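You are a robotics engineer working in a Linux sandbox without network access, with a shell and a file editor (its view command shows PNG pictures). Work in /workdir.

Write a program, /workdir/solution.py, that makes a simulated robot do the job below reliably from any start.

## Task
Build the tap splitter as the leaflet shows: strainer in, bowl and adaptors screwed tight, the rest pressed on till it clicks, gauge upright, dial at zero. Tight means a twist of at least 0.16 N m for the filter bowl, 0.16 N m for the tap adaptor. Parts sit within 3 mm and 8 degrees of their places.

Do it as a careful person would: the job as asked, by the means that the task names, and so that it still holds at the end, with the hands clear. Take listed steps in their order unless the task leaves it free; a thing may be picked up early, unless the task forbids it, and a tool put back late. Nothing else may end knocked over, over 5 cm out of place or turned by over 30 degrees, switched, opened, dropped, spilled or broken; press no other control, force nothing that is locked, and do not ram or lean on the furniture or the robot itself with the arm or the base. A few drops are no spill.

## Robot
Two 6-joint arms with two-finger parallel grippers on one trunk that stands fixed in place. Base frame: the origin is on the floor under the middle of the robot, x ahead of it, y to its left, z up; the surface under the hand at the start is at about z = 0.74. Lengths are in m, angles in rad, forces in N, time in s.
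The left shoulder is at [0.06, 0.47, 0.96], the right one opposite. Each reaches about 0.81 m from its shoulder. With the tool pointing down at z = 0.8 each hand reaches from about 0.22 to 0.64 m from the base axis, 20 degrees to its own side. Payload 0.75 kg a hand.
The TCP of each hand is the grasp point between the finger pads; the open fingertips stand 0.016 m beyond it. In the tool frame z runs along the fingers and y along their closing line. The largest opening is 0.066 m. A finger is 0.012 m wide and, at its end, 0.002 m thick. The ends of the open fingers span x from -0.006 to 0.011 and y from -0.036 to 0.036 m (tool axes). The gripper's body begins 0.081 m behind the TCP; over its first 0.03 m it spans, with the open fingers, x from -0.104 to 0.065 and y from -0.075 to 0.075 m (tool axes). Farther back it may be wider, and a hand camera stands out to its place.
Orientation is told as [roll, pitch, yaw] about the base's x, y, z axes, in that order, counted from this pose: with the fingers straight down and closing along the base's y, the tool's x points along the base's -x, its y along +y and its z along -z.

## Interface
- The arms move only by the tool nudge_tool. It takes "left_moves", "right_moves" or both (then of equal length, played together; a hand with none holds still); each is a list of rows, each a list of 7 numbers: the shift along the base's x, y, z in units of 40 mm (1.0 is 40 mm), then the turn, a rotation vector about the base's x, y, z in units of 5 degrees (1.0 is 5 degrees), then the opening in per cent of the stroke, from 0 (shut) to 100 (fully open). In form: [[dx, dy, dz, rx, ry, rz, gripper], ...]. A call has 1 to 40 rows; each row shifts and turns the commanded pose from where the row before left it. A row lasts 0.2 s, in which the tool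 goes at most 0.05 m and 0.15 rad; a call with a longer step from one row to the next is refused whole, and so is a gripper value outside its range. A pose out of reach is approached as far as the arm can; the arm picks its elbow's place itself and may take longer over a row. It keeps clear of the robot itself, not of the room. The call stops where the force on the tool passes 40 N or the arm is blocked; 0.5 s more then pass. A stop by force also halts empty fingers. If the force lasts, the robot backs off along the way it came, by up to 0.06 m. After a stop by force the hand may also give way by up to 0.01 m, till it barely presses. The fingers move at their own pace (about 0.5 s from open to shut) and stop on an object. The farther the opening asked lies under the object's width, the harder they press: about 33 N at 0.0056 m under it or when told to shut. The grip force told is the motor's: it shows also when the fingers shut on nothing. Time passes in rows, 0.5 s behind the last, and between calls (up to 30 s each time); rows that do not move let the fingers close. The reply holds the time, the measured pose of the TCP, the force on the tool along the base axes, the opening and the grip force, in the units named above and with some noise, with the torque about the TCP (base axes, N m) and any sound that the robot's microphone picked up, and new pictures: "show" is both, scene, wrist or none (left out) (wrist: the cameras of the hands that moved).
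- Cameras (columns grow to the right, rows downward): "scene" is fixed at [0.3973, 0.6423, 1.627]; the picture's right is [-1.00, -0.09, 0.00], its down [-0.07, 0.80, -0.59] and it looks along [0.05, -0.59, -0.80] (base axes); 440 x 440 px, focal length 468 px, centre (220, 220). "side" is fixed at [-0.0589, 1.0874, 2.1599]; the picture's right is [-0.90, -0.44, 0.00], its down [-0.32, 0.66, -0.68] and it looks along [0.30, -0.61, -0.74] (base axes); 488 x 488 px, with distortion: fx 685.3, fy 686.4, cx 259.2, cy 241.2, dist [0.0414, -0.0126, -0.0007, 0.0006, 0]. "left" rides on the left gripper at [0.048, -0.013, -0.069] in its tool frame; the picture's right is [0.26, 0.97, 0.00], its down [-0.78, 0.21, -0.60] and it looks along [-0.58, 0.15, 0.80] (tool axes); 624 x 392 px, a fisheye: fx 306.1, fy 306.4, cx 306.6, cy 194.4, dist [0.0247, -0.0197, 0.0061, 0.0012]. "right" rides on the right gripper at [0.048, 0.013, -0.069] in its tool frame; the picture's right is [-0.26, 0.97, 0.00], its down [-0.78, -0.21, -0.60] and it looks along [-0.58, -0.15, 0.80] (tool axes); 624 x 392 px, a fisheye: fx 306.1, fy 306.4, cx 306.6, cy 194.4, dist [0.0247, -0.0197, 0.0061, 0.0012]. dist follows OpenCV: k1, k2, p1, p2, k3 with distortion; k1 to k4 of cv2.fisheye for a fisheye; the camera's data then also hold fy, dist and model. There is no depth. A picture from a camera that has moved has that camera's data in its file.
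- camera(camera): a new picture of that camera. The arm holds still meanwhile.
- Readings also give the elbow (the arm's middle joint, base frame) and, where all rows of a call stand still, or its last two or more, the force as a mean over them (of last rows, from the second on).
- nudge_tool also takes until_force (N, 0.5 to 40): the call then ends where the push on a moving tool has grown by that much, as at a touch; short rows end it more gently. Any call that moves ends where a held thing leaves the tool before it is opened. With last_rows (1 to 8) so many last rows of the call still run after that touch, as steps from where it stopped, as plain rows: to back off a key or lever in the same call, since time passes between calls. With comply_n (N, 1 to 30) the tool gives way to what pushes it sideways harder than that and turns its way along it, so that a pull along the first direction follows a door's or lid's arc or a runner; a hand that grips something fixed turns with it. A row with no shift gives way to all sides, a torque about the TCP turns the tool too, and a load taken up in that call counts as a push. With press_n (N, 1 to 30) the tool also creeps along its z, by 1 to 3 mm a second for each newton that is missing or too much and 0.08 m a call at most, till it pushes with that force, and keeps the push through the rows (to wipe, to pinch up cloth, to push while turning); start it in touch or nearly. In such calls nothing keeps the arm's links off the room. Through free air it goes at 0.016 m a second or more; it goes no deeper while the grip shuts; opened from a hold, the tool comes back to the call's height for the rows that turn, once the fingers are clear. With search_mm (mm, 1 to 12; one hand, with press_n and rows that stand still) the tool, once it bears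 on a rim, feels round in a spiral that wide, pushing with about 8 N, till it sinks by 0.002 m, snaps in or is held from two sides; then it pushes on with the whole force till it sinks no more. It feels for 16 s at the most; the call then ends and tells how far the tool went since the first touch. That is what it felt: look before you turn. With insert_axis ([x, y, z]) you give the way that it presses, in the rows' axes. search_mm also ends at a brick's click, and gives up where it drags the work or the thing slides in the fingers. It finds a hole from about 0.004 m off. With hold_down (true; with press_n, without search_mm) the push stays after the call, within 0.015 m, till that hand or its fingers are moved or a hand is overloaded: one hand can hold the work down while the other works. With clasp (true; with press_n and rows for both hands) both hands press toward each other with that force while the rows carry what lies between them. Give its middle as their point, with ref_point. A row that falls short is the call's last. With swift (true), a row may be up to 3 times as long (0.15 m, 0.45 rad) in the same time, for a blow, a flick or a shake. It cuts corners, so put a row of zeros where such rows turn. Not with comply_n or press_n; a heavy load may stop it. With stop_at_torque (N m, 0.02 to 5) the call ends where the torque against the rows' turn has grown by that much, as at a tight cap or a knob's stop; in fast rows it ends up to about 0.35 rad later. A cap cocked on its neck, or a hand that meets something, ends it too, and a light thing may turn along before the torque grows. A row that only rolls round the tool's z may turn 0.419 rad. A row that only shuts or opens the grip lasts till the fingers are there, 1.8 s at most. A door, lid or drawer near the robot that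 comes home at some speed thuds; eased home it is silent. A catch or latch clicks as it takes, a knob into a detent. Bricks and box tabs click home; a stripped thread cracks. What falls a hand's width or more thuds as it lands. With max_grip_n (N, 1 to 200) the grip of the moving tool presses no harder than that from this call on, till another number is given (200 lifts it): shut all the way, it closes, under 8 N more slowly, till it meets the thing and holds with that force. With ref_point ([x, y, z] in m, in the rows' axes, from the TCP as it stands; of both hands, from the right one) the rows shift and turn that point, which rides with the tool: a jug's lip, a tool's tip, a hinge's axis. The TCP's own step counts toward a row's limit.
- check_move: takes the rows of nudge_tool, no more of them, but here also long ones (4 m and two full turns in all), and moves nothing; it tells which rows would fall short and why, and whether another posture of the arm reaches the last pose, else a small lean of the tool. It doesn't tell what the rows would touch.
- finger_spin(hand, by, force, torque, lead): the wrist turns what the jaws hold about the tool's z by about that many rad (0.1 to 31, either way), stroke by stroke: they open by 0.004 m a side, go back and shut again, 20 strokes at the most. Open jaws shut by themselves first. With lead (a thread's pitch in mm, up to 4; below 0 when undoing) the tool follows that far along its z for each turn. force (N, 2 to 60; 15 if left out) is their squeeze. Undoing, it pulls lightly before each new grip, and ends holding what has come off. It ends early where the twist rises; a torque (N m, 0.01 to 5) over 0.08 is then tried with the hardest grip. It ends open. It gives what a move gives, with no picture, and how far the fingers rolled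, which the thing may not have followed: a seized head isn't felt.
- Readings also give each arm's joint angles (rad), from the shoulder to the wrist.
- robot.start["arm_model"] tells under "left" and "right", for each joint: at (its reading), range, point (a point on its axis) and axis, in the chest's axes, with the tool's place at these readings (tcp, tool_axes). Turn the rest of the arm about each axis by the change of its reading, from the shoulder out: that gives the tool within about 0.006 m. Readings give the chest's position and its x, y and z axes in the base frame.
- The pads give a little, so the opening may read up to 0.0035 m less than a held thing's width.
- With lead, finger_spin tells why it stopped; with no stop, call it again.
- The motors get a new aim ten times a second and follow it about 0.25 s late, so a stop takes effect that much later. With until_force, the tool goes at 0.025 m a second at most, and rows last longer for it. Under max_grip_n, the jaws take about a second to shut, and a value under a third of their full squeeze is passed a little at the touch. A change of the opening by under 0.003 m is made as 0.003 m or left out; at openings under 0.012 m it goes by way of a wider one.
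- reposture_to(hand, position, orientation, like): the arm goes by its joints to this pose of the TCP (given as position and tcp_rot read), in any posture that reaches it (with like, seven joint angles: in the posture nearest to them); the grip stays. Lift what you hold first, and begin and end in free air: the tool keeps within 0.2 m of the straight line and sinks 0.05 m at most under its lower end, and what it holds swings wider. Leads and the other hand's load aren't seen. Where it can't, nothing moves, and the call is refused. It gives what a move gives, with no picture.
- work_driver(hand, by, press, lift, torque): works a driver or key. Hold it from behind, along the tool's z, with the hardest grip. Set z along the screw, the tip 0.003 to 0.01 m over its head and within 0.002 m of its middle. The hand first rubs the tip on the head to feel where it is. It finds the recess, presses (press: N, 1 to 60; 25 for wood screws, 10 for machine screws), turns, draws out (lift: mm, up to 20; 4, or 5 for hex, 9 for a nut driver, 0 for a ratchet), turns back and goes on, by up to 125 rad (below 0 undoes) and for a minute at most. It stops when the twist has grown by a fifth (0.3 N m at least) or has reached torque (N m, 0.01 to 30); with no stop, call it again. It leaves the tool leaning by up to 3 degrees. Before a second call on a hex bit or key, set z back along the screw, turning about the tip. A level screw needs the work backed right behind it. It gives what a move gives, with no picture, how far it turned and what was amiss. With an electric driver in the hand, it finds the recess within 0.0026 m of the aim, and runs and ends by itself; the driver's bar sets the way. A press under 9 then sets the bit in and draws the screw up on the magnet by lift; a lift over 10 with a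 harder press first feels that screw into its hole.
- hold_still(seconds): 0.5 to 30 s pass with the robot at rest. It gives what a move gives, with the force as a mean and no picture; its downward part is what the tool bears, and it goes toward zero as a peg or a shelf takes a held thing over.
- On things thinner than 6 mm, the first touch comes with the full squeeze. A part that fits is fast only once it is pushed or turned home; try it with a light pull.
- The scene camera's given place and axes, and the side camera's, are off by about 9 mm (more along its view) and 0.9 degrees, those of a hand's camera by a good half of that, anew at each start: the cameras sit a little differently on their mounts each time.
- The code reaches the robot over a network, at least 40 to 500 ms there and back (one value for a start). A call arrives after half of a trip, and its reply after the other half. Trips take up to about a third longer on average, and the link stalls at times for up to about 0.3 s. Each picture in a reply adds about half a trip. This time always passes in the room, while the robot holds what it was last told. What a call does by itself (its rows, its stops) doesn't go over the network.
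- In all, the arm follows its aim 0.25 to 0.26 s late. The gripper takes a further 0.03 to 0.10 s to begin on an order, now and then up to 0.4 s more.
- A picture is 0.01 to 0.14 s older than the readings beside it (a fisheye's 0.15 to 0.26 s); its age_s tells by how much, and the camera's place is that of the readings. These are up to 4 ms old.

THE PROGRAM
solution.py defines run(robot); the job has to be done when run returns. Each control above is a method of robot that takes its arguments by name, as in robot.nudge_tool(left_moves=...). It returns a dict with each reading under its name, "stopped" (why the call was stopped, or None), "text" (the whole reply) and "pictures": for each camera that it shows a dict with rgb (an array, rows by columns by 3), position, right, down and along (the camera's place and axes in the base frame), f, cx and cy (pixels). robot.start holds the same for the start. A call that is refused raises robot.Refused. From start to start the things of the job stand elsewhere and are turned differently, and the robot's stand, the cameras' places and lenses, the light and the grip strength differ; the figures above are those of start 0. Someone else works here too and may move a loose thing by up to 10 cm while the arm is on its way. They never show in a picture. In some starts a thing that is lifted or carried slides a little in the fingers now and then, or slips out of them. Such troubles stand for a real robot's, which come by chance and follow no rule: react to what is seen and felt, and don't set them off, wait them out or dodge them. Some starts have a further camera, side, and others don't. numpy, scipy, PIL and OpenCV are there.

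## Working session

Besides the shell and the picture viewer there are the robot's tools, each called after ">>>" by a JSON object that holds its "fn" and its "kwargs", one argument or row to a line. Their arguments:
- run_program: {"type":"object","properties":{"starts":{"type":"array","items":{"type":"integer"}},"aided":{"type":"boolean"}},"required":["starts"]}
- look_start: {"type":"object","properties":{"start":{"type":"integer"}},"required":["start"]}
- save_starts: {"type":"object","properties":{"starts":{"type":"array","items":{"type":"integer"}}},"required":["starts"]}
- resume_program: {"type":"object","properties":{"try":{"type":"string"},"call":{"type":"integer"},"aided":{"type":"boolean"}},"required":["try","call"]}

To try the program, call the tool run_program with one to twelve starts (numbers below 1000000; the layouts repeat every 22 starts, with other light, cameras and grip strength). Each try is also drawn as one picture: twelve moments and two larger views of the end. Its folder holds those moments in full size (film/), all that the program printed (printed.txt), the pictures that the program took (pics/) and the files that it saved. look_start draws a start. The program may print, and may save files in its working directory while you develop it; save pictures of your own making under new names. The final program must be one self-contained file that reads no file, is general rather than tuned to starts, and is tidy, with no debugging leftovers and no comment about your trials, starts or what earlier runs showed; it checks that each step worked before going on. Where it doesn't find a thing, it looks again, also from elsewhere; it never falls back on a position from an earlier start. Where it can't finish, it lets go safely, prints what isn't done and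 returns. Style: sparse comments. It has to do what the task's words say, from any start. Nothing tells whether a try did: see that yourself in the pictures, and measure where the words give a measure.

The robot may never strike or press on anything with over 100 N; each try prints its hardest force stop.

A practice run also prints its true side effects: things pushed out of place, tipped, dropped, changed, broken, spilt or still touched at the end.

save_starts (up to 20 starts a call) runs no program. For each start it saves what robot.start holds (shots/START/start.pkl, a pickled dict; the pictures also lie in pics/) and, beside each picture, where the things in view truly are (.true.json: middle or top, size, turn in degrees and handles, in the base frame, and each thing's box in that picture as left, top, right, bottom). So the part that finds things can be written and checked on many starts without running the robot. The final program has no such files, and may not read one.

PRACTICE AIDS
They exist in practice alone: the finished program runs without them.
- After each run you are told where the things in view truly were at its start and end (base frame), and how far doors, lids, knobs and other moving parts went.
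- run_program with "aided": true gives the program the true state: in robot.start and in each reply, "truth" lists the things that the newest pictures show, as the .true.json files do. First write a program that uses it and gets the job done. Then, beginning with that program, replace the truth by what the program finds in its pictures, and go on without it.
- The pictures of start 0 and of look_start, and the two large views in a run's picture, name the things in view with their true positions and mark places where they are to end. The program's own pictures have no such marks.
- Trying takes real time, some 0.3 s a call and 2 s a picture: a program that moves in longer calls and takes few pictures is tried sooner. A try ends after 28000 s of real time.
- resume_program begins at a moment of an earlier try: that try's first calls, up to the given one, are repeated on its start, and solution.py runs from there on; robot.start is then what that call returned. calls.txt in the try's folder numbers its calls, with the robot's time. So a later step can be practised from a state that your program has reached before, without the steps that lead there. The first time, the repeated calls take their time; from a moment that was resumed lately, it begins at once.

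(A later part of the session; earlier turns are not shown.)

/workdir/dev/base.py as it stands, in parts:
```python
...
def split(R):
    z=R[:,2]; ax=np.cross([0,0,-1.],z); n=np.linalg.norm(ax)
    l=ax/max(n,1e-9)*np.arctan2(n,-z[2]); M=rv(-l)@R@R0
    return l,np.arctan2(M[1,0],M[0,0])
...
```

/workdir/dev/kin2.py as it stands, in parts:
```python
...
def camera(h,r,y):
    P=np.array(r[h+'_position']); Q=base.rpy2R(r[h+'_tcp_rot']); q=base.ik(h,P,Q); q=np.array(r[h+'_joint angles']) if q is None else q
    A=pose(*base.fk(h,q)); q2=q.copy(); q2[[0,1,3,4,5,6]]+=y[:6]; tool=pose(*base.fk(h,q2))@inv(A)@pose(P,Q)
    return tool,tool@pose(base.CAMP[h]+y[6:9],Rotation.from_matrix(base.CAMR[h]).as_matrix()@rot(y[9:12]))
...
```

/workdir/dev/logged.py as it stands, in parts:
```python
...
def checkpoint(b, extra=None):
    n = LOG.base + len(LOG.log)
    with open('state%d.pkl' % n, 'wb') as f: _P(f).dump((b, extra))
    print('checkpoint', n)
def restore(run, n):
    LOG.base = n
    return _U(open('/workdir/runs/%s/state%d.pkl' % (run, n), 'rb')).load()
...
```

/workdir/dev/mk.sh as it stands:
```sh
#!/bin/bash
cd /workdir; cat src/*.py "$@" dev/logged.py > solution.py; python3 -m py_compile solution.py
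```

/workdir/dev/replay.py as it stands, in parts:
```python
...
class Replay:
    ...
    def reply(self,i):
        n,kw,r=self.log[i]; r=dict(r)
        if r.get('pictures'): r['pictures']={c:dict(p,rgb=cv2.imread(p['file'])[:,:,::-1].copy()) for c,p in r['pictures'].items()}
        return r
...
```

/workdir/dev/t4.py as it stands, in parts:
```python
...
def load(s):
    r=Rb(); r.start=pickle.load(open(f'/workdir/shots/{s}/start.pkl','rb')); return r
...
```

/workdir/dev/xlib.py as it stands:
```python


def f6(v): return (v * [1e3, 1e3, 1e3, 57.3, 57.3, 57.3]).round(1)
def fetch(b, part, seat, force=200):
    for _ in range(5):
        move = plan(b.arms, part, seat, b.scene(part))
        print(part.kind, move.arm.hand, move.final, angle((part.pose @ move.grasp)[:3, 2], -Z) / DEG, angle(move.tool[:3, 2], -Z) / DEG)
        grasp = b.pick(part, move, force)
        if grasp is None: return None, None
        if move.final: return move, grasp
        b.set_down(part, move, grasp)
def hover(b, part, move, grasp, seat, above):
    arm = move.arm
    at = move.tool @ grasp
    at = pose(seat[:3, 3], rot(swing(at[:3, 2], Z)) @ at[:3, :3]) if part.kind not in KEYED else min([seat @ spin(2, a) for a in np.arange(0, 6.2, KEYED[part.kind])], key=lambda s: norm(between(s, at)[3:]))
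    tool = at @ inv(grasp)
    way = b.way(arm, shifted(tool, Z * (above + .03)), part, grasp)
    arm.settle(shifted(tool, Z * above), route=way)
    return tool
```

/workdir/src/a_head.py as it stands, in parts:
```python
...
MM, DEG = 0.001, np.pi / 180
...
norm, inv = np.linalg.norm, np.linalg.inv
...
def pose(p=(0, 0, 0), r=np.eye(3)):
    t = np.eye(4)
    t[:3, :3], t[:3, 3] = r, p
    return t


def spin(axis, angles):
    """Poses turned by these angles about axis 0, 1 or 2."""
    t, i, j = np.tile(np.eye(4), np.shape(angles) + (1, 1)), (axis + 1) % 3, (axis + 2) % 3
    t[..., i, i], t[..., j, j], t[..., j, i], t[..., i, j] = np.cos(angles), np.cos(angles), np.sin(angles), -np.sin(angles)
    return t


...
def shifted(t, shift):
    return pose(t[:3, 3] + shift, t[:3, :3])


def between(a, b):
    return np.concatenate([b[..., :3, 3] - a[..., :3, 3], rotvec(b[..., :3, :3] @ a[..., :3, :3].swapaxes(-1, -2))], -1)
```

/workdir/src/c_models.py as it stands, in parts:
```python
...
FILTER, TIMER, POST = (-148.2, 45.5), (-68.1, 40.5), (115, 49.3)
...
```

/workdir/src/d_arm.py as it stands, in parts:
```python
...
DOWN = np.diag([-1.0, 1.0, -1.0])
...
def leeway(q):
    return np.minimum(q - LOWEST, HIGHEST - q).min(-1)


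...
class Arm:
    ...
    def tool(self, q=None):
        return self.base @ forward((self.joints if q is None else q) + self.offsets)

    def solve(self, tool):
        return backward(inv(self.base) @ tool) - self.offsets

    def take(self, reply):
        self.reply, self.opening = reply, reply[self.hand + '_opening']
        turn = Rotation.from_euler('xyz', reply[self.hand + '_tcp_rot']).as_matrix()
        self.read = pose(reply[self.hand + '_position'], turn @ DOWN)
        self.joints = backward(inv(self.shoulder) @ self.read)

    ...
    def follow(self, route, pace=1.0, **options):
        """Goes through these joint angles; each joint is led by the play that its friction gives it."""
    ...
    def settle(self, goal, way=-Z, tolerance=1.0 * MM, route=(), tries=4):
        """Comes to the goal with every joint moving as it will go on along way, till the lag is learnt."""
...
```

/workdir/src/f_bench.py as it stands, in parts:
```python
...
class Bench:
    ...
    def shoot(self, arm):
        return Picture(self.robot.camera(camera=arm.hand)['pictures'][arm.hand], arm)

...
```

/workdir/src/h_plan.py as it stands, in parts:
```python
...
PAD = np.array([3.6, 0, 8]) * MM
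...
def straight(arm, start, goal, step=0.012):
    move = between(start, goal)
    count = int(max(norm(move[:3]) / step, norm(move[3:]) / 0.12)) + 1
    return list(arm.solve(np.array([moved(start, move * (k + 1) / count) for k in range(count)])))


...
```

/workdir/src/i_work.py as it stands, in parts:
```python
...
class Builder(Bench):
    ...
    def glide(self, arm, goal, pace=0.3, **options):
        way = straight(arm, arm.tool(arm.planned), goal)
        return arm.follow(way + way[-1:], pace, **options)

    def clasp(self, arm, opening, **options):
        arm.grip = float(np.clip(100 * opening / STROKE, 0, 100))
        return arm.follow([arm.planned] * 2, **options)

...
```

```bash
cd /workdir && cat > dev/x5.py <<'E'
def run(robot):
    b, (part, move, grasp, tool) = restore('015_start0', 81)
    arm = move.arm
    seat = b.board @ pose(np.r_[FILTER, 51] * MM)
    b.glide(arm, shifted(tool, Z * .008))
    b.clasp(arm, 0.056)
    def at(a, z): return seat @ spin(2, a) @ pose(Z * z) @ pose(r=DOWN)
    z = 0.009 + 0.036
    turned = 0
    for stroke in range(4):
        a = max(np.arange(0, 6.3, .05), key=lambda a: -abs(arm.solve(at(a, z))[5] + 2.7))
        arm.settle(at(a, z))
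        b.clasp(arm, 0)
        for k in range(1, 11):
            goal = at(a - k * 30 * DEG, z - k * 30 / 360 * 0.004)
            ok = arm.follow(straight(arm, arm.tool(arm.planned), goal), 0.8)
            turned += 30
            print(turned, f6(between(goal, arm.tool())), arm.reply['left_contact_force'], arm.reply['left_ft_torque'], arm.opening)
            if not ok: return
        z = (inv(seat) @ arm.tool())[2, 3]
        print('z', z)
        b.clasp(arm, 0.056)
        b.shoot(arm)
        checkpoint(b, (part, z))
E
dev/mk.sh dev/xlib.py dev/x5.py
```

```text
(no output)
```

>>> {"fn": "resume_program", "kwargs": {
  "try": "015_start0",
  "call": 81
}}

```text
start 0: the program ran to its end; ended at 199 s after 14 calls; force stops 1, the hardest at 40 N; side effects: ts bowl is still touched; picture: runs/017_start0/film.png
truly, at the start (base frame, m): mesh strainer middle [0.278, 0.171, 0.765], turned -138.0 degrees; filter bowl middle [0.509, 0.266, 0.762], turned 129.0 degrees; tap adaptor middle [0.399, -0.141, 0.754], turned 8.0 degrees; tap adaptor middle [0.619, -0.219, 0.754], turned -152.0 degrees; tap adaptor middle [0.412, -0.459, 0.754], turned -61.0 degrees; valve handle middle [0.65, 0.376, 0.75], turned -132.0 degrees; valve handle middle [0.407, 0.236, 0.75], turned -118.0 degrees; valve handle middle [0.469, 0.337, 0.75], turned -176.0 degrees; timer dial middle [0.586, 0.262, 0.749], turned -3.0 degrees; pressure gauge middle [0.583, 0.342, 0.755], turned -9.0 degrees; hose connector middle [0.544, -0.466, 0.754], turned 16.0 degrees; sprinkler head middle [0.6, -0.343, 0.764], turned -8.0 degrees; spray nozzle middle [0.388, -0.311, 0.754], turned 97.0 degrees
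truly, at the end (base frame, m): mesh strainer middle [0.555, 0.168, 0.815], turned 47.0 degrees; filter bowl middle [0.555, 0.168, 0.827], turned -131.0 degrees; tap adaptor middle [0.399, -0.141, 0.754], turned 8.0 degrees; tap adaptor middle [0.619, -0.219, 0.754], turned -152.0 degrees; tap adaptor middle [0.412, -0.459, 0.754], turned -61.0 degrees; valve handle middle [0.65, 0.376, 0.75], turned -132.0 degrees; valve handle middle [0.407, 0.236, 0.75], turned -118.0 degrees; valve handle middle [0.469, 0.337, 0.75], turned -176.0 degrees; timer dial middle [0.586, 0.262, 0.749], turned -3.0 degrees; pressure gauge middle [0.583, 0.342, 0.755], turned -9.0 degrees; hose connector middle [0.544, -0.466, 0.754], turned 16.0 degrees; sprinkler head middle [0.6, -0.343, 0.764], turned -8.0 degrees; spray nozzle middle [0.388, -0.311, 0.754], turned 97.0 degrees; leaflet middle [0.802, 0.095, 0.873], turned -101.0 degrees
   settle [-0.1 -0.1 -1.4  0.1  0.3  0.2]
30 [ 0.8  1.7 -3.1  0.2  0.2  0.5] [-4.3, 2.4, 3.7] [0.28, 0.09, 0.09] 0.0403
60 [ 1.1  0.7 -2.8  0.1 -0.1  0.3] [14.1, -9.2, 5.0] [0.03, 0.16, 0.04] 0.04
90 [ 1.1  2.1 -1.   0.3  0.1  0. ] [-3.5, 2.1, 2.6] [0.09, 0.0, 0.03] 0.04
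120 [1.4 1.6 0.2 0.4 0.1 0.1] [7.2, -4.8, 4.9] [0.0, 0.27, 0.07] 0.04
150 [ 0.6  0.8 -0.2  0.3  0.1  0.2] [-1.7, 0.1, 2.6] [-0.18, -0.05, 0.08] 0.04
180 [ 0.2  0.9 -1.3  0.5  0.1  0.3] [-3.1, 1.4, 1.2] [-0.13, -0.1, 0.02] 0.04
210 [ 1.6  3.7 -2.   0.8  0.2  0.3] [5.8, -4.1, 3.2] [0.06, 0.33, 0.02] 0.0411
240 [ 2.7  3.8 -4.6  0.5 -0.2  0.7] [12.3, -6.5, 0.5] [0.52, 0.85, 0.16] 0.0409
270 [ 4.7  1.7 -4.4  0.2 -0.6  0.8] [17.1, -9.5, 0.6] [0.35, 0.4, 0.14] 0.0409
   [95] stopped in row 6 (left hand): the force on the tool passed its limit at 40 N (the readings are from after the stop); the commanded pose is now the measured one []
300 [ 5.2  0.4 -4.4 -0.1 -1.1 18.6] [4.9, -2.8, -3.3] [0.48, 0.37, -0.02] 0.0409
cpu 0
```

View /workdir/runs/017_start0/film.png

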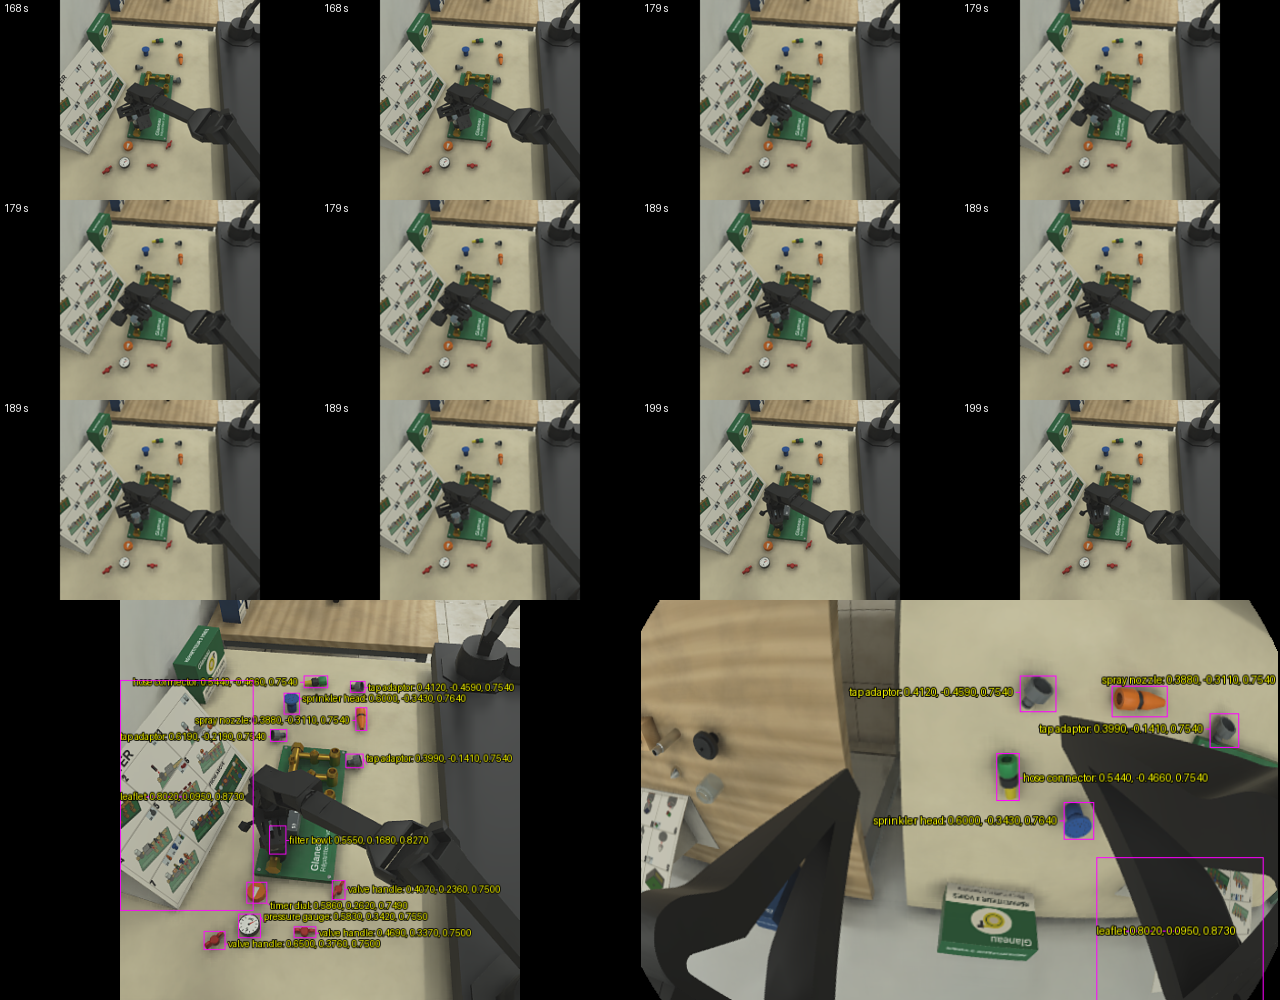

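```bash
cd /workdir && python3 - <<'E'
import pickle,numpy as np
s,log=pickle.load(open('runs/017_start0/log.pkl','rb'))
for n,kw,r in log:
    rows=np.array(kw.get('left_moves',[[0]*7]))
    print(n,len(rows),r['time_s'],r['left_position'],r['left_joint angles'],r['left_opening'],r['left_grip_force'],r['left_contact_force'],(rows[:,:3].sum(0)*40).round(1))
print(log[-1][2]['text'])
E
ls runs/017_start0/film; tail -20 runs/017_start0/calls.txt
```

```text
nudge_tool 3 169.4 [0.5532, 0.1737, 0.8444] [0.538, 0.909, 0.0, 0.841, 0.01, 1.358, 2.676] 0.0418 33.0 [-3.4, 1.3, -6.8] [ 6.2 -4.  46.2]
nudge_tool 2 170.6 [0.5539, 0.1731, 0.8466] [0.538, 0.909, 0.0, 0.833, 0.01, 1.363, 2.676] 0.0557 0.1 [-2.5, 0.1, -5.5] [0. 0. 0.]
nudge_tool 4 172.0 [0.555, 0.1706, 0.8368] [0.546, 0.995, 0.0, 0.702, -0.005, 1.461, 2.679] 0.0557 0.0 [-10.0, 5.6, 1.0] [ -3.6   0.6 -37.4]
nudge_tool 2 173.5 [0.5548, 0.1717, 0.8344] [0.546, 0.995, 0.0, 0.709, -0.01, 1.456, 2.674] 0.0403 33.0 [17.4, -13.5, 10.1] [0.  0.  0.6]
nudge_tool 10 176.1 [0.5559, 0.1724, 0.8348] [0.543, 0.995, 0.0, 0.707, -0.009, 1.456, 2.159] 0.0403 32.8 [-4.3, 2.4, 3.7] [ 0.   0.  -0.3]
nudge_tool 10 178.7 [0.5562, 0.1714, 0.8347] [0.545, 0.995, 0.0, 0.707, -0.009, 1.452, 1.632] 0.04 32.9 [14.1, -9.2, 5.0] [ 0.   0.  -0.3]
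nudge_tool 10 181.2 [0.5562, 0.1728, 0.8362] [0.543, 0.995, 0.0, 0.7, -0.01, 1.463, 1.105] 0.04 32.3 [-3.5, 2.1, 2.6] [ 0.   0.  -0.3]
nudge_tool 10 183.8 [0.5565, 0.1723, 0.8371] [0.545, 0.997, 0.0, 0.695, -0.012, 1.466, 0.583] 0.04 32.3 [7.2, -4.8, 4.9] [ 0.   0.  -0.3]
nudge_tool 10 186.4 [0.5557, 0.1715, 0.8363] [0.546, 0.997, 0.0, 0.696, -0.01, 1.464, 0.063] 0.04 32.1 [-1.7, 0.1, 2.6] [ 0.   0.  -0.3]
nudge_tool 10 189.0 [0.5553, 0.1716, 0.8349] [0.546, 0.998, 0.0, 0.698, -0.014, 1.464, -0.459] 0.04 32.3 [-3.1, 1.4, 1.2] [ 0.   0.  -0.3]
nudge_tool 10 192.1 [0.5567, 0.1744, 0.8339] [0.543, 1.0, 0.0, 0.7, -0.017, 1.464, -0.986] 0.0411 33.4 [5.8, -4.1, 3.2] [ 0.   0.  -0.3]
nudge_tool 10 194.7 [0.5578, 0.1745, 0.8309] [0.541, 1.0, 0.0, 0.709, -0.017, 1.447, -1.503] 0.0409 32.9 [12.3, -6.5, 0.5] [ 0.   0.  -0.3]
nudge_tool 10 197.3 [0.5598, 0.1724, 0.8308] [0.543, 1.005, 0.0, 0.698, -0.017, 1.442, -2.025] 0.0409 33.0 [17.1, -9.5, 0.6] [ 0.   0.  -0.3]
nudge_tool 10 198.9 [0.5603, 0.1711, 0.8304] [0.545, 1.004, 0.0, 0.705, -0.017, 1.429, -2.234] 0.0409 32.8 [4.9, -2.8, -3.3] [ 0.   0.  -0.3]
time_s: 198.9
left_position: [0.5603, 0.1711, 0.8304]
left_tcp_rot: [-0.009, 0.016, -2.781]
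left_contact_force: [4.9, -2.8, -3.3]
left_ft_torque: [0.48, 0.37, -0.02]
left_opening: 0.0409
left_grip_force: 32.8
left_joint angles: [0.545, 1.004, 0.0, 0.705, -0.017, 1.429, -2.234]
left_elbow: [0.3041, 0.3219, 1.071]
right_position: [0.3271, -0.5386, 1.0568]
right_tcp_rot: [-0.024, -0.037, 0.35]
right_contact_force: [-2.7, -1.1, -2.6]
right_ft_torque: [0.04, -0.22, 0.04]
right_opening: 0.0656
right_grip_force: 0.0
right_joint angles: [-0.251, -0.304, 0.0, 1.901, -0.002, 1.501, -0.6]
right_elbow: [0.028, -0.4619, 1.2639]
left joints allow a turn about the tool's z of: [0.698, -5.236]
chest position: [-0.0, 0.0002, 0.96]
chest axes: [[1.0, 0.0, -0.0002], [0.0, 1.0, 0.0], [0.0002, 0.0, 1.0]]
stops so far: 1, the hardest at 40 N
stopped in row 6 (left hand): the force on the tool passed its limit at 40 N (the readings are from after the stop); the commanded pose is now the measured one
00_168s.png
01_168s.png
02_179s.png
03_179s.png
04_179s.png
05_179s.png
06_189s.png
07_189s.png
08_189s.png
09_189s.png
10_199s.png
11_199s.png
76 164.1 s nudge_tool
77 165.1 s nudge_tool
78 166.1 s nudge_tool
79 167.1 s nudge_tool
80 168.1 s nudge_tool
81 168.2 s camera
82 169.4 s nudge_tool
83 170.6 s nudge_tool
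84 172.0 s nudge_tool
85 173.5 s nudge_tool
86 176.1 s nudge_tool
87 178.7 s nudge_tool
88 181.2 s nudge_tool
89 183.8 s nudge_tool
90 186.4 s nudge_tool
91 189.0 s nudge_tool
92 192.1 s nudge_tool
93 194.7 s nudge_tool
94 197.3 s nudge_tool
95 198.9 s nudge_tool
```

```bash
cd /workdir && cat >> dev/xlib.py <<'E'
def true(b, arm, name, near=None):
    r = b.robot.camera(camera=arm.hand)
    t = [t for t in r.get('truth', []) if name in t['name'] and (near is None or norm(np.array(t['centre'][:2]) - near[:2]) < .04)]
    return [(x['centre'], x['yaw'], x['tilt']) for x in t]
def state(arm):
    return '%s %s %s' % (arm.reply[arm.hand + '_contact_force'], arm.reply[arm.hand + '_ft_torque'], arm.opening)
E
cat > dev/x5.py <<'E'
def run(robot):
    b, (part, move, grasp, tool) = restore('015_start0', 81)
    arm = move.arm
    seat = b.board @ pose(np.r_[FILTER, 51] * MM)
    print(true(b, arm, 'bowl'))
    b.glide(arm, shifted(tool, Z * .008))
    b.clasp(arm, 0.056)
    print(true(b, arm, 'bowl'))
    def at(a, z): return seat @ spin(2, a) @ pose(Z * z) @ pose(r=DOWN)
    z = 0.009 + 0.05
    a = max(np.arange(0, 6.3, .05), key=lambda a: -abs(arm.solve(at(a, z))[5] + 2.7))
    arm.settle(at(a, z))
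    for k in range(8):
        r = robot.finger_spin(hand='left', by=3.14, force=30, torque=0.3, lead=3)
        arm.take(r)
        print(r['text'].split('stops so far')[1], f6(between(at(a, z), arm.tool())), state(arm), r['time_s'])
        print(true(b, arm, 'bowl'))
E
dev/mk.sh dev/xlib.py dev/x5.py
```

```text
(no output)
```

>>> {"fn": "resume_program", "kwargs": {
  "try": "015_start0",
  "call": 81,
  "aided": true
}}

```text
start 0: the program crashed; ended at 180 s after 6 calls; force stops 0; side effects: ts bowl on the floor; picture: runs/018_start0/film.png
truly, at the start (base frame, m): mesh strainer middle [0.278, 0.171, 0.765], turned -138.0 degrees; filter bowl middle [0.509, 0.266, 0.762], turned 129.0 degrees; tap adaptor middle [0.399, -0.141, 0.754], turned 8.0 degrees; tap adaptor middle [0.619, -0.219, 0.754], turned -152.0 degrees; tap adaptor middle [0.412, -0.459, 0.754], turned -61.0 degrees; valve handle middle [0.65, 0.376, 0.75], turned -132.0 degrees; valve handle middle [0.407, 0.236, 0.75], turned -118.0 degrees; valve handle middle [0.469, 0.337, 0.75], turned -176.0 degrees; timer dial middle [0.586, 0.262, 0.749], turned -3.0 degrees; pressure gauge middle [0.583, 0.342, 0.755], turned -9.0 degrees; hose connector middle [0.544, -0.466, 0.754], turned 16.0 degrees; sprinkler head middle [0.6, -0.343, 0.764], turned -8.0 degrees; spray nozzle middle [0.388, -0.311, 0.754], turned 97.0 degrees
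truly, at the end (base frame, m): mesh strainer middle [0.555, 0.168, 0.815], turned -119.0 degrees; filter bowl middle [0.937, -1.035, 0.022], turned -71.0 degrees; tap adaptor middle [0.399, -0.141, 0.754], turned 8.0 degrees; tap adaptor middle [0.619, -0.219, 0.754], turned -152.0 degrees; tap adaptor middle [0.412, -0.459, 0.754], turned -61.0 degrees; valve handle middle [0.65, 0.376, 0.75], turned -132.0 degrees; valve handle middle [0.407, 0.236, 0.75], turned -118.0 degrees; valve handle middle [0.469, 0.337, 0.75], turned -176.0 degrees; timer dial middle [0.586, 0.262, 0.749], turned -3.0 degrees; pressure gauge middle [0.583, 0.342, 0.755], turned -9.0 degrees; hose connector middle [0.544, -0.466, 0.754], turned 16.0 degrees; sprinkler head middle [0.6, -0.343, 0.764], turned -8.0 degrees; spray nozzle middle [0.388, -0.311, 0.754], turned 97.0 degrees; leaflet middle [0.803, 0.095, 0.873], turned -100.0 degrees
[([0.555, 0.168, 0.828], 142.0, 0)]
   [84] None ['heard: thud, thud']
[([0.822, -0.463, 0.766], 100.0, 99)]
   [86] None ['heard: thud, thud']
   settle [ 0.  -0.   0.9  0.1 -0.   0.1]
cpu 0
Traceback (most recent call last):
  File "solution.py", line 1190, in run
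    _main(LOG)
    ~~~~~^^^^^
  File "solution.py", line 1145, in run
    print(r['text'].split('stops so far')[1], f6(between(at(a, z), arm.tool())), state(arm), r['time_s'])
          ~~~~~~~~~~~~~~~~~~~~~~~~~~~~~~~^^^
IndexError: list index out of range
```

```bash
cd /workdir && python3 - <<'E'
import pickle,numpy as np
s,log=pickle.load(open('runs/018_start0/log.pkl','rb'))
for n,kw,r in log:
    if n=='camera': print('camera', [ (t['name'],t['centre'],t['yaw'],t['tilt']) for t in r['truth'] if 'bowl' in t['name'] or 'strainer' in t['name']], [k for k in r if k not in('pictures','truth')]); continue
    rows=np.array(kw.get('left_moves',[[0]*7]))
    print(n,len(rows),r['time_s'],r['left_position'],r['left_joint angles'],r['left_opening'],r['left_grip_force'],r['left_contact_force'],(rows[:,:3].sum(0)*40).round(1))
print(log[-1][2]['text'])
print(log[0][2]['truth'])
E
ls runs/018_start0/pics; python3 dev/show.py 018 '*' -c 2
```

```text
camera [('mesh strainer', [0.555, 0.168, 0.815], 56.0, 0), ('filter bowl', [0.555, 0.168, 0.828], 142.0, 0)] ['stopped', 'text', 'taken']
nudge_tool 3 169.5 [0.5531, 0.1737, 0.8445] [0.538, 0.908, 0.0, 0.841, 0.01, 1.358, 2.676] 0.0418 33.0 [-3.4, 1.3, -6.8] [ 6.2 -4.  46.2]
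nudge_tool 2 170.7 [0.554, 0.1729, 0.8473] [0.538, 0.908, 0.0, 0.833, 0.01, 1.361, 2.676] 0.0557 0.1 [-5.1, 1.7, -5.5] [0. 0. 0.]
camera [('mesh strainer', [0.555, 0.168, 0.815], 59.0, 0), ('filter bowl', [0.822, -0.463, 0.766], 100.0, 99)] ['stopped', 'text', 'taken']
nudge_tool 4 172.2 [0.5551, 0.1706, 0.8531] [0.548, 0.977, 0.0, 0.677, -0.01, 1.497, 2.679] 0.0557 0.0 [5.0, -3.3, 5.1] [ -3.7   0.6 -23.4]
finger_spin 1 180.3 [0.5557, 0.1702, 0.8526] [0.546, 0.99, 0.0, 0.658, -0.01, 1.511, -0.463] 0.0295 0.1 [0.2, 0.1, 2.1] [0 0 0]
time_s: 180.3
left_position: [0.5557, 0.1702, 0.8526]
left_tcp_rot: [0.002, 0.017, -1.009]
left_contact_force: [0.2, 0.1, 2.1]
left_mean force: [2.61, -2.1, 3.02]
left_ft_torque: [0.03, -0.03, 0.01]
left_opening: 0.0295
left_grip_force: 0.1
left_joint angles: [0.546, 0.99, 0.0, 0.658, -0.01, 1.511, -0.463]
left_elbow: [0.302, 0.3231, 1.0749]
right_position: [0.3272, -0.5386, 1.0565]
right_tcp_rot: [-0.023, -0.037, 0.35]
right_contact_force: [1.6, 0.4, -4.7]
right_mean force: [1.76, 0.16, -4.69]
right_ft_torque: [-0.13, -0.16, 0.05]
right_opening: 0.0656
right_grip_force: 0.1
right_joint angles: [-0.253, -0.304, 0.0, 1.901, 0.002, 1.501, -0.602]
right_elbow: [0.028, -0.4619, 1.2639]
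chest position: [-0.0001, 0.0002, 0.96]
chest axes: [[1.0, 0.0, 0.0], [0.0, 1.0, 0.0], [0.0, 0.0, 1.0]]
fingers rolled: 3.142
strokes: 2
[{'name': 'mesh strainer', 'centre': [0.555, 0.168, 0.815], 'size': [0.02, 0.02, 0.05], 'yaw': 56.0, 'tilt': 0, 'foot_top_z': [0.79, 0.84]}, {'name': 'filter bowl', 'centre': [0.555, 0.168, 0.828], 'size': [0.043, 0.043, 0.056], 'yaw': 142.0, 'tilt': 0, 'foot_top_z': [0.8, 0.856]}, {'name': 'tap adaptor', 'centre': [0.399, -0.141, 0.754], 'size': [0.033, 0.033, 0.04], 'yaw': 8.0, 'tilt': 112, 'foot_top_z': [0.731, 0.777]}, {'name': 'tap adaptor', 'centre': [0.619, -0.219, 0.754], 'size': [0.033, 0.033, 0.04], 'yaw': -152.0, 'tilt': 112, 'foot_top_z': [0.731, 0.777]}, {'name': 'tap adaptor', 'centre': [0.412, -0.459, 0.754], 'size': [0.033, 0.033, 0.04], 'yaw': -61.0, 'tilt': 112, 'foot_top_z': [0.727, 0.781]}, {'name': 'valve handle', 'centre': [0.65, 0.376, 0.75], 'size': [0.044, 0.018, 0.021], 'yaw': -132.0, 'tilt': 0, 'foot_top_z': [0.74, 0.761]}, {'name': 'valve handle', 'centre': [0.407, 0.236, 0.75], 'size': [0.044, 0.018, 0.021], 'yaw': -118.0, 'tilt': 0, 'foot_top_z': [0.74, 0.761]}, {'name': 'valve handle', 'centre': [0.469, 0.337, 0.75], 'size': [0.044, 0.018, 0.021], 'yaw': -176.0, 'tilt': 0, 'foot_top_z': [0.74, 0.761]}, {'name': 'timer dial', 'centre': [0.586, 0.262, 0.749], 'size': [0.042, 0.042, 0.018], 'yaw': -3.0, 'tilt': 0, 'foot_top_z': [0.74, 0.757]}, {'name': 'pressure gauge', 'centre': [0.583, 0.342, 0.755], 'size': [0.044, 0.044, 0.03], 'yaw': -9.0, 'tilt': 0, 'foot_top_z': [0.74, 0.77]}, {'name': 'hose connector', 'centre': [0.544, -0.466, 0.754], 'size': [0.03, 0.03, 0.072], 'yaw': 16.0, 'tilt': 93, 'foot_top_z': [0.738, 0.771]}, {'name': 'sprinkler head', 'centre': [0.6, -0.343, 0.764], 'size': [0.046, 0.046, 0.049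], 'yaw': -8.0, 'tilt': 0, 'foot_top_z': [0.74, 0.789]}, {'name': 'spray nozzle', 'centre': [0.388, -0.311, 0.754], 'size': [0.03, 0.03, 0.074], 'yaw': 97.0, 'tilt': 95, 'foot_top_z': [0.736, 0.772]}, {'name': 'leaflet', 'centre': [0.802, 0.095, 0.873], 'size': [0.42, 0.193, 0.265], 'yaw': -101.0, 'tilt': 0, 'foot_top_z': [0.74, 1.005]}]
103_left.json
103_left.png
104_left.json
104_left.png
107_left.json
107_left.png
```

View /workdir/view/v.png

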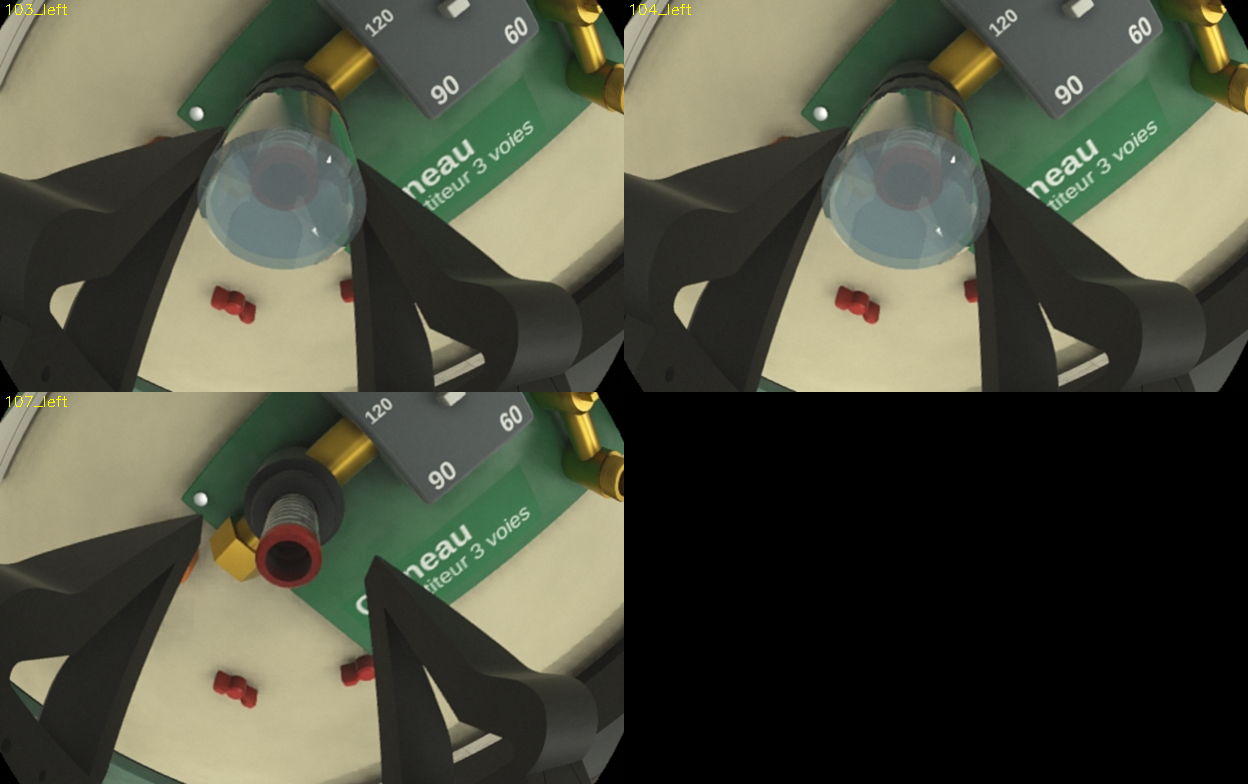

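```bash
cd /workdir && cat > dev/x5.py <<'E'
def run(robot):
    b, (part, move, grasp, tool) = restore('015_start0', 81)
    arm = move.arm
    t0 = arm.tool()
    for k in range(8):
        r = robot.finger_spin(hand='left', by=2.5, force=30, torque=0.3, lead=3)
        arm.take(r)
        print(r['text'].split('chest axes')[1].split('\n')[1:], f6(between(t0, arm.tool())), state(arm), r['time_s'])
        print(true(b, arm, 'bowl'))
E
dev/mk.sh dev/xlib.py dev/x5.py
```

```text
(no output)
```

>>> {"fn": "resume_program", "kwargs": {
  "try": "015_start0",
  "call": 81,
  "aided": true
}}

```text
start 0: the program ran to its end; ended at 333 s after 16 calls; force stops 0; side effects: ts bowl is still touched; picture: runs/019_start0/film.png
truly, at the start (base frame, m): mesh strainer middle [0.278, 0.171, 0.765], turned -138.0 degrees; filter bowl middle [0.509, 0.266, 0.762], turned 129.0 degrees; tap adaptor middle [0.399, -0.141, 0.754], turned 8.0 degrees; tap adaptor middle [0.619, -0.219, 0.754], turned -152.0 degrees; tap adaptor middle [0.412, -0.459, 0.754], turned -61.0 degrees; valve handle middle [0.65, 0.376, 0.75], turned -132.0 degrees; valve handle middle [0.407, 0.236, 0.75], turned -118.0 degrees; valve handle middle [0.469, 0.337, 0.75], turned -176.0 degrees; timer dial middle [0.586, 0.262, 0.749], turned -3.0 degrees; pressure gauge middle [0.583, 0.342, 0.755], turned -9.0 degrees; hose connector middle [0.544, -0.466, 0.754], turned 16.0 degrees; sprinkler head middle [0.6, -0.343, 0.764], turned -8.0 degrees; spray nozzle middle [0.388, -0.311, 0.754], turned 97.0 degrees
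truly, at the end (base frame, m): mesh strainer middle [0.555, 0.168, 0.815], turned 56.0 degrees; filter bowl middle [0.555, 0.168, 0.825], turned -176.0 degrees; tap adaptor middle [0.399, -0.141, 0.754], turned 8.0 degrees; tap adaptor middle [0.619, -0.219, 0.754], turned -152.0 degrees; tap adaptor middle [0.412, -0.459, 0.754], turned -61.0 degrees; valve handle middle [0.65, 0.376, 0.75], turned -132.0 degrees; valve handle middle [0.407, 0.236, 0.75], turned -118.0 degrees; valve handle middle [0.469, 0.337, 0.75], turned -176.0 degrees; timer dial middle [0.586, 0.262, 0.749], turned -3.0 degrees; pressure gauge middle [0.583, 0.342, 0.755], turned -9.0 degrees; hose connector middle [0.544, -0.466, 0.754], turned 16.0 degrees; sprinkler head middle [0.6, -0.343, 0.764], turned -8.0 degrees; spray nozzle middle [0.388, -0.311, 0.754], turned 97.0 degrees; leaflet middle [0.802, 0.095, 0.873], turned -101.0 degrees
['fingers rolled: 2.496', 'strokes: 2'] [   0.8    0.2  -13.1    5.4   -6.1 -142.8] [2.3, -2.0, 3.7] [-0.17, -0.14, 0.07] 0.0634 175.7
[([0.555, 0.168, 0.827], -4.0, 0)]
['fingers rolled: 2.496', 'strokes: 2'] [  0.7   1.3 -15.   -1.5   3.7  73.6] [5.6, -4.2, 2.7] [0.12, 0.11, 0.02] 0.062 183.8
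[([0.555, 0.168, 0.826], -149.0, 0)]
   [86] the arm has no room for the strokes []
['fingers rolled: 0.052', 'strokes: 3', 'stopped: the arm has no room for the strokes'] [ -0.2  -1.6 -11.2  -0.    2.6  35.6] [13.3, -8.4, 0.5] [0.14, 0.31, 0.07] 0.0418 209.5
[([0.555, 0.168, 0.826], -152.0, 0)]
   [88] the arm has no room for the strokes []
['fingers rolled: 0.052', 'strokes: 3', 'stopped: the arm has no room for the strokes'] [ -0.5  -1.8 -11.8  -0.1   2.6  50.6] [-5.8, 3.4, -0.4] [-0.11, -0.25, 0.04] 0.0418 235.1
[([0.555, 0.168, 0.826], -154.0, 0)]
   [90] the arm has no room for the strokes []
['fingers rolled: 0.052', 'strokes: 3', 'stopped: the arm has no room for the strokes'] [ -0.6  -1.8 -14.4   1.4   1.   30.4] [14.0, -7.5, 1.9] [0.09, 0.39, 0.05] 0.042 261.1
[([0.555, 0.168, 0.826], -154.0, 0)]
   [92] the arm has no room for the strokes []
['fingers rolled: 0.052', 'strokes: 3', 'stopped: the arm has no room for the strokes'] [ -0.9  -1.3 -18.1   1.9   0.3  29.8] [-6.7, 6.4, 0.0] [-0.81, -0.01, 0.08] 0.042 286.1
[([0.555, 0.168, 0.826], -155.0, 0)]
   [94] the arm has no room for the strokes []
['fingers rolled: 0.052', 'strokes: 3', 'stopped: the arm has no room for the strokes'] [  0.4  -2.6 -19.2   1.9  -0.6  29.5] [7.8, -3.3, 1.4] [-0.56, 0.45, 0.07] 0.0422 308.6
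[([0.555, 0.168, 0.826], -155.0, 0)]
   [96] the arm has no room for the strokes []
['fingers rolled: 0.349', 'strokes: 3', 'stopped: the arm has no room for the strokes'] [  0.9  -2.6 -18.8   0.5  -0.7  49. ] [-5.5, 3.6, 0.0] [-0.04, -0.28, 0.06] 0.0409 333.2
[([0.555, 0.168, 0.825], -176.0, 0)]
cpu 0
```

```bash
cd /workdir && cat > dev/x5.py <<'E'
def run(robot):
    b, (part, move, grasp, tool) = restore('015_start0', 81)
    arm = move.arm
    seat = b.board @ pose(np.r_[FILTER, 51] * MM)
    def at(a, z, lean): return seat @ spin(2, a) @ pose(Z * z) @ spin(1, lean) @ pose(r=DOWN) @ pose(-PAD)
    t0 = arm.tool(); axis = pose((t0 @ grasp)[:3, 3])
    axis = seat
    print(true(b, arm, 'bowl'))
    for a in (30, 60, 90, 120):
        goal = axis @ spin(2, -a * DEG) @ inv(axis) @ t0
        arm.follow(straight(arm, arm.tool(arm.planned), shifted(goal, -Z * .002)), 0.8)
        print(a, f6(between(goal, arm.tool())), state(arm), true(b, arm, 'bowl'))
    b.clasp(arm, 0.056)
    print(f6(between(goal, arm.tool())), true(b, arm, 'bowl'))
    checkpoint(b, (part,))
    z = 0.008 + 0.044
    for stroke in range(7):
        options = [(a, l) for a in np.arange(0, 6.3, .05) for l in (-7 * DEG, 7 * DEG)]
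        a, lean = max(options, key=lambda o: min(min(q[2], leeway(q) * 5) for q in arm.solve(np.array([at(o[0] - k * DEG, z, o[1]) for k in (0, 60, 120)]))))
        arm.trim = np.zeros(6)
        arm.settle(at(a, z, lean), route=straight(arm, arm.tool(arm.planned), at(a, z, lean)) if stroke == 0 else [arm.solve(at(a - k * DEG, z, lean)) for k in range(120, 0, -10)])
        b.clasp(arm, 0)
        print('grip', arm.joints, f6(between(at(a, z, lean), arm.tool())), state(arm))
        for k in range(1, 4):
            goal = at(a - k * 40 * DEG, z - k * 40 / 360 * 0.003, lean)
            ok = arm.follow([arm.solve(at(a - (k * 40 - j) * DEG, z - (k * 40 - j) / 360 * 0.003, lean)) for j in range(35, -1, -5)])
            print(k, f6(between(goal, arm.tool())), state(arm), true(b, arm, 'bowl'))
            if not ok: return
        z -= .001
        b.clasp(arm, 0.056)
E
dev/mk.sh dev/xlib.py dev/x5.py
```

```text
(no output)
```

>>> {"fn": "resume_program", "kwargs": {
  "try": "015_start0",
  "call": 81,
  "aided": true
}}

```text
start 0: the program ran to its end; ended at 313 s after 86 calls; force stops 0; side effects: none; picture: runs/020_start0/film.png
truly, at the start (base frame, m): mesh strainer middle [0.278, 0.171, 0.765], turned -138.0 degrees; filter bowl middle [0.509, 0.266, 0.762], turned 129.0 degrees; tap adaptor middle [0.399, -0.141, 0.754], turned 8.0 degrees; tap adaptor middle [0.619, -0.219, 0.754], turned -152.0 degrees; tap adaptor middle [0.412, -0.459, 0.754], turned -61.0 degrees; valve handle middle [0.65, 0.376, 0.75], turned -132.0 degrees; valve handle middle [0.407, 0.236, 0.75], turned -118.0 degrees; valve handle middle [0.469, 0.337, 0.75], turned -176.0 degrees; timer dial middle [0.586, 0.262, 0.749], turned -3.0 degrees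; pressure gauge middle [0.583, 0.342, 0.755], turned -9.0 degrees; hose connector middle [0.544, -0.466, 0.754], turned 16.0 degrees; sprinkler head middle [0.6, -0.343, 0.764], turned -8.0 degrees; spray nozzle middle [0.388, -0.311, 0.754], turned 97.0 degrees
truly, at the end (base frame, m): mesh strainer middle [0.555, 0.168, 0.815], turned 56.0 degrees; filter bowl middle [0.555, 0.168, 0.821], turned -106.0 degrees; tap adaptor middle [0.399, -0.141, 0.754], turned 8.0 degrees; tap adaptor middle [0.619, -0.219, 0.754], turned -152.0 degrees; tap adaptor middle [0.412, -0.459, 0.754], turned -61.0 degrees; valve handle middle [0.65, 0.376, 0.75], turned -132.0 degrees; valve handle middle [0.407, 0.236, 0.75], turned -118.0 degrees; valve handle middle [0.469, 0.337, 0.75], turned -176.0 degrees; timer dial middle [0.586, 0.262, 0.749], turned -3.0 degrees; pressure gauge middle [0.583, 0.342, 0.755], turned -9.0 degrees; hose connector middle [0.544, -0.466, 0.754], turned 16.0 degrees; sprinkler head middle [0.6, -0.343, 0.764], turned -8.0 degrees; spray nozzle middle [0.388, -0.311, 0.754], turned 97.0 degrees; leaflet middle [0.802, 0.095, 0.873], turned -101.0 degrees
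555, 0.168, 0.825], 55.0, 0)]
3 [ 0.5 -0.9 -0.8  0.  -0.1  0. ] [-22.1, 11.5, -4.0] [-0.39, -0.76, 0.07] 0.0409 [([0.555, 0.168, 0.824], 15.0, 0)]
   settle [-0.7 -1.8 -2.2  0.1  0.6 -0.2]
   settle [-2.  -1.1 -1.3  0.3  0.1 -0. ]
   settle [-0.3  2.3 -1.3 -0.2  0.  -0.1]
   settle [-0.7 -1.1 -0.2  0.1  0.   0.2]
grip [-0.58  0.91  0.81  0.12  1.37 -1.13] [-0.4 -1.4 -0.7  0.1 -0.1 -0. ] [-5.3, 1.5, 8.3] [-0.09, 0.04, -0.06] 0.0407
1 [-0.7 -0.8 -0.7  0.1  0.3  0.2] [22.3, -15.1, -2.7] [0.16, 0.54, 0.07] 0.0407 [([0.555, 0.168, 0.824], -26.0, 0)]
2 [-0.4 -0.2 -0.3  0.   0.3 -0.1] [-23.1, 12.3, -10.1] [-0.09, -0.72, 0.07] 0.0407 [([0.555, 0.168, 0.824], -66.0, 0)]
3 [ 0.5 -0.  -0.4  0.3  0.2  0.1] [-23.3, 12.7, -2.1] [-0.31, -0.79, 0.09] 0.0407 [([0.555, 0.168, 0.823], -106.0, 0)]
   settle [-1.6 -1.  -1.   0.2  0.4 -0.3]
   settle [-0.3  0.4  0.  -0.2  0.1  0.1]
grip [-0.58  0.91  0.82  0.11  1.36 -1.13] [ 0.4 -1.  -0.3 -0.3 -0.1  0. ] [-6.9, 2.7, 2.8] [-0.11, -0.2, -0.04] 0.0409
1 [ 0.5 -1.  -0.4 -0.1  0.4  0. ] [20.3, -12.9, -2.2] [0.16, -0.04, 0.06] 0.0409 [([0.555, 0.168, 0.823], -147.0, 0)]
2 [ 0.2 -1.  -0.1 -0.1  0.1  0.4] [-18.4, 11.5, -10.4] [-0.43, -0.35, 0.08] 0.0409 [([0.555, 0.168, 0.823], 174.0, 0)]
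3 [ 0.3 -1.   0.  -0.   0.1  0.3] [-21.3, 10.8, -0.3] [-0.04, -0.17, 0.1] 0.0407 [([0.555, 0.168, 0.823], 134.0, 0)]
   settle [-1.9 -1.3 -1.1 -0.   0.4 -0.4]
   settle [-1.7 -0.3 -1.2  0.   0.3 -0.3]
   settle [-0.6 -0.5 -2.2  0.2  0.2 -0.1]
grip [-0.58  0.92  0.81  0.12  1.36 -1.13] [ 0.  -1.2 -3.1  0.   0.1 -0. ] [-9.6, 4.3, 1.5] [-0.15, -0.11, -0.07] 0.0409
1 [-0.5 -0.9 -3.   0.1  0.2  0.6] [27.7, -19.0, -6.3] [0.19, 0.51, 0.04] 0.0409 [([0.555, 0.168, 0.822], 94.0, 0)]
2 [-0.2 -0.6 -2.9  0.1  0.2  0.3] [-19.7, 10.6, -13.3] [-0.14, -0.71, 0.04] 0.0409 [([0.555, 0.168, 0.822], 53.0, 0)]
3 [ 0.3 -0.5 -2.8  0.3  0.1  0.3] [-20.7, 11.2, -3.9] [-0.43, -0.75, 0.07] 0.0409 [([0.555, 0.168, 0.822], 13.0, 0)]
   settle [-1.9 -1.  -1.3  0.   0.6 -0.2]
   settle [ 0.  -0.9  0.6  0.2  0.1 -0.3]
grip [-0.58  0.92  0.81  0.12  1.36 -1.13] [ 0.5 -1.  -0.3  0.2 -0.1 -0.2] [4.3, -3.4, 9.4] [0.4, 0.12, -0.04] 0.0407
1 [ 0.  -0.8  0.  -0.  -0.   0.3] [26.7, -16.7, -4.7] [0.42, 0.43, 0.1] 0.0407 [([0.555, 0.168, 0.821], -27.0, 0)]
2 [ 0.  -1.   0.  -0.3 -0.3  0.6] [-14.5, 8.5, -11.3] [-0.27, 0.16, 0.08] 0.0407 [([0.555, 0.168, 0.821], -66.0, 0)]
3 [ 0.4 -0.7  0.  -0.2 -0.2  0.7] [-15.7, 8.2, -3.0] [0.09, 0.34, 0.09] 0.0407 [([0.555, 0.168, 0.821], -106.0, 0)]
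cpu 1
```

```bash
cd /workdir && head -32 runs/020_start0/printed.txt
```

```text
[([0.555, 0.168, 0.828], 142.0, 0)]
30 [ 0.3 -0.1 -0.1 -0.1 -0.   0.3] [-22.1, 12.7, 2.4] [-0.11, 0.21, 0.06] 0.0418 [([0.555, 0.168, 0.827], 113.0, 0)]
60 [ 0.6 -0.1 -0.3 -0.  -0.   0.2] [-22.9, 12.1, 0.1] [-0.02, -0.14, 0.08] 0.0418 [([0.555, 0.168, 0.827], 82.0, 0)]
90 [ 1.3 -0.6 -0.5 -0.   0.   0.2] [-10.2, 5.3, 0.1] [-0.25, 0.05, 0.07] 0.0418 [([0.555, 0.168, 0.827], 52.0, 0)]
120 [ 1.7 -1.1 -0.8  0.  -0.1  0.3] [-22.0, 13.6, -0.8] [-0.55, -0.34, 0.09] 0.0416 [([0.555, 0.168, 0.827], 22.0, 0)]
[ 1.7 -1.2 -1.3 -0.1 -0.1  0.3] [([0.555, 0.168, 0.827], 22.0, 0)]
checkpoint 92
   settle [-2.4 -0.3 -3.9  0.2  0.5 -0. ]
   settle [ 0.1  0.9 -0.4  0.1 -0.2 -0.2]
grip [-0.58  0.92  0.81  0.11  1.37 -1.13] [ 0.2 -1.1 -2.4 -0.1  0.1 -0.1] [-18.9, 11.3, 0.2] [-0.37, -0.52, -0.07] 0.0416
1 [ 0.1 -0.9 -2.4 -0.1  0.4  0.2] [18.5, -11.9, -4.8] [0.16, 0.06, 0.1] 0.0416 [([0.555, 0.168, 0.826], -21.0, 0)]
2 [-0.  -0.7 -2.1 -0.1  0.1  0.4] [-10.7, 4.8, -9.0] [-0.07, 0.03, 0.1] 0.0416 [([0.555, 0.168, 0.826], -61.0, 0)]
3 [ 0.4 -0.8 -2.2  0.2  0.2  0.1] [-22.4, 11.6, -2.7] [-0.26, -0.7, 0.09] 0.0416 [([0.555, 0.168, 0.826], -102.0, 0)]
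   settle [-2.4 -1.  -3.2 -0.   0.4 -0.1]
   settle [-0.8 -0.7 -1.  -0.1  0.2  0. ]
   settle [ 0.3  1.3 -4.5  0.4  0.2  0.1]
   settle [-0.2 -0.8  2.5 -0.4 -0.3  0.1]
grip [-0.58  0.91  0.81  0.11  1.38 -1.13] [ 0.  -1.4  1.3 -0.3  0.1  0.1] [0.5, -0.4, 5.6] [-0.17, 0.23, 0.1] 0.0414
1 [-0.3 -1.   1.1 -0.1  0.3  0.1] [18.8, -12.0, -3.6] [0.22, 0.14, 0.08] 0.0414 [([0.555, 0.168, 0.826], -143.0, 0)]
2 [-0.1 -0.7  1.6  0.1  0.1 -0.2] [-20.1, 11.2, -10.2] [0.02, -0.57, 0.08] 0.0411 [([0.555, 0.168, 0.825], 176.0, 0)]
3 [ 0.7 -0.5  1.4  0.2  0.1  0. ] [-22.4, 11.1, -3.0] [-0.25, -0.76, 0.1] 0.0411 [([0.555, 0.168, 0.825], 136.0, 0)]
   settle [-2.2 -0.8 -4.9  0.2  0.7 -0.2]
   settle [-0.1 -0.2 -1.1  0.   0.1 -0. ]
grip [-0.58  0.92  0.81  0.11  1.37 -1.13] [ 0.3 -0.9 -1.2 -0.1  0.   0.1] [5.1, -4.2, 3.9] [0.01, 0.16, -0.06] 0.0409
1 [ 0.  -0.8 -1.1 -0.3  0.1  0.2] [25.2, -16.9, -4.3] [0.4, 0.34, 0.07] 0.0409 [([0.555, 0.168, 0.825], 95.0, 0)]
2 [ 0.2 -1.  -1.  -0.1 -0.1  0.2] [-18.3, 9.1, -13.2] [-0.31, -0.59, 0.07] 0.0409 [([0.555, 0.168, 0.825], 55.0, 0)]
3 [ 0.5 -0.9 -0.8  0.  -0.1  0. ] [-22.1, 11.5, -4.0] [-0.39, -0.76, 0.07] 0.0409 [([0.555, 0.168, 0.824], 15.0, 0)]
   settle [-0.7 -1.8 -2.2  0.1  0.6 -0.2]
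   settle [-2.  -1.1 -1.3  0.3  0.1 -0. ]
   settle [-0.3  2.3 -1.3 -0.2  0.  -0.1]
   settle [-0.7 -1.1 -0.2  0.1  0.   0.2]
grip [-0.58  0.91  0.81  0.12  1.37 -1.13] [-0.4 -1.4 -0.7  0.1 -0.1 -0. ] [-5.3, 1.5, 8.3] [-0.09, 0.04, -0.06] 0.0407
```

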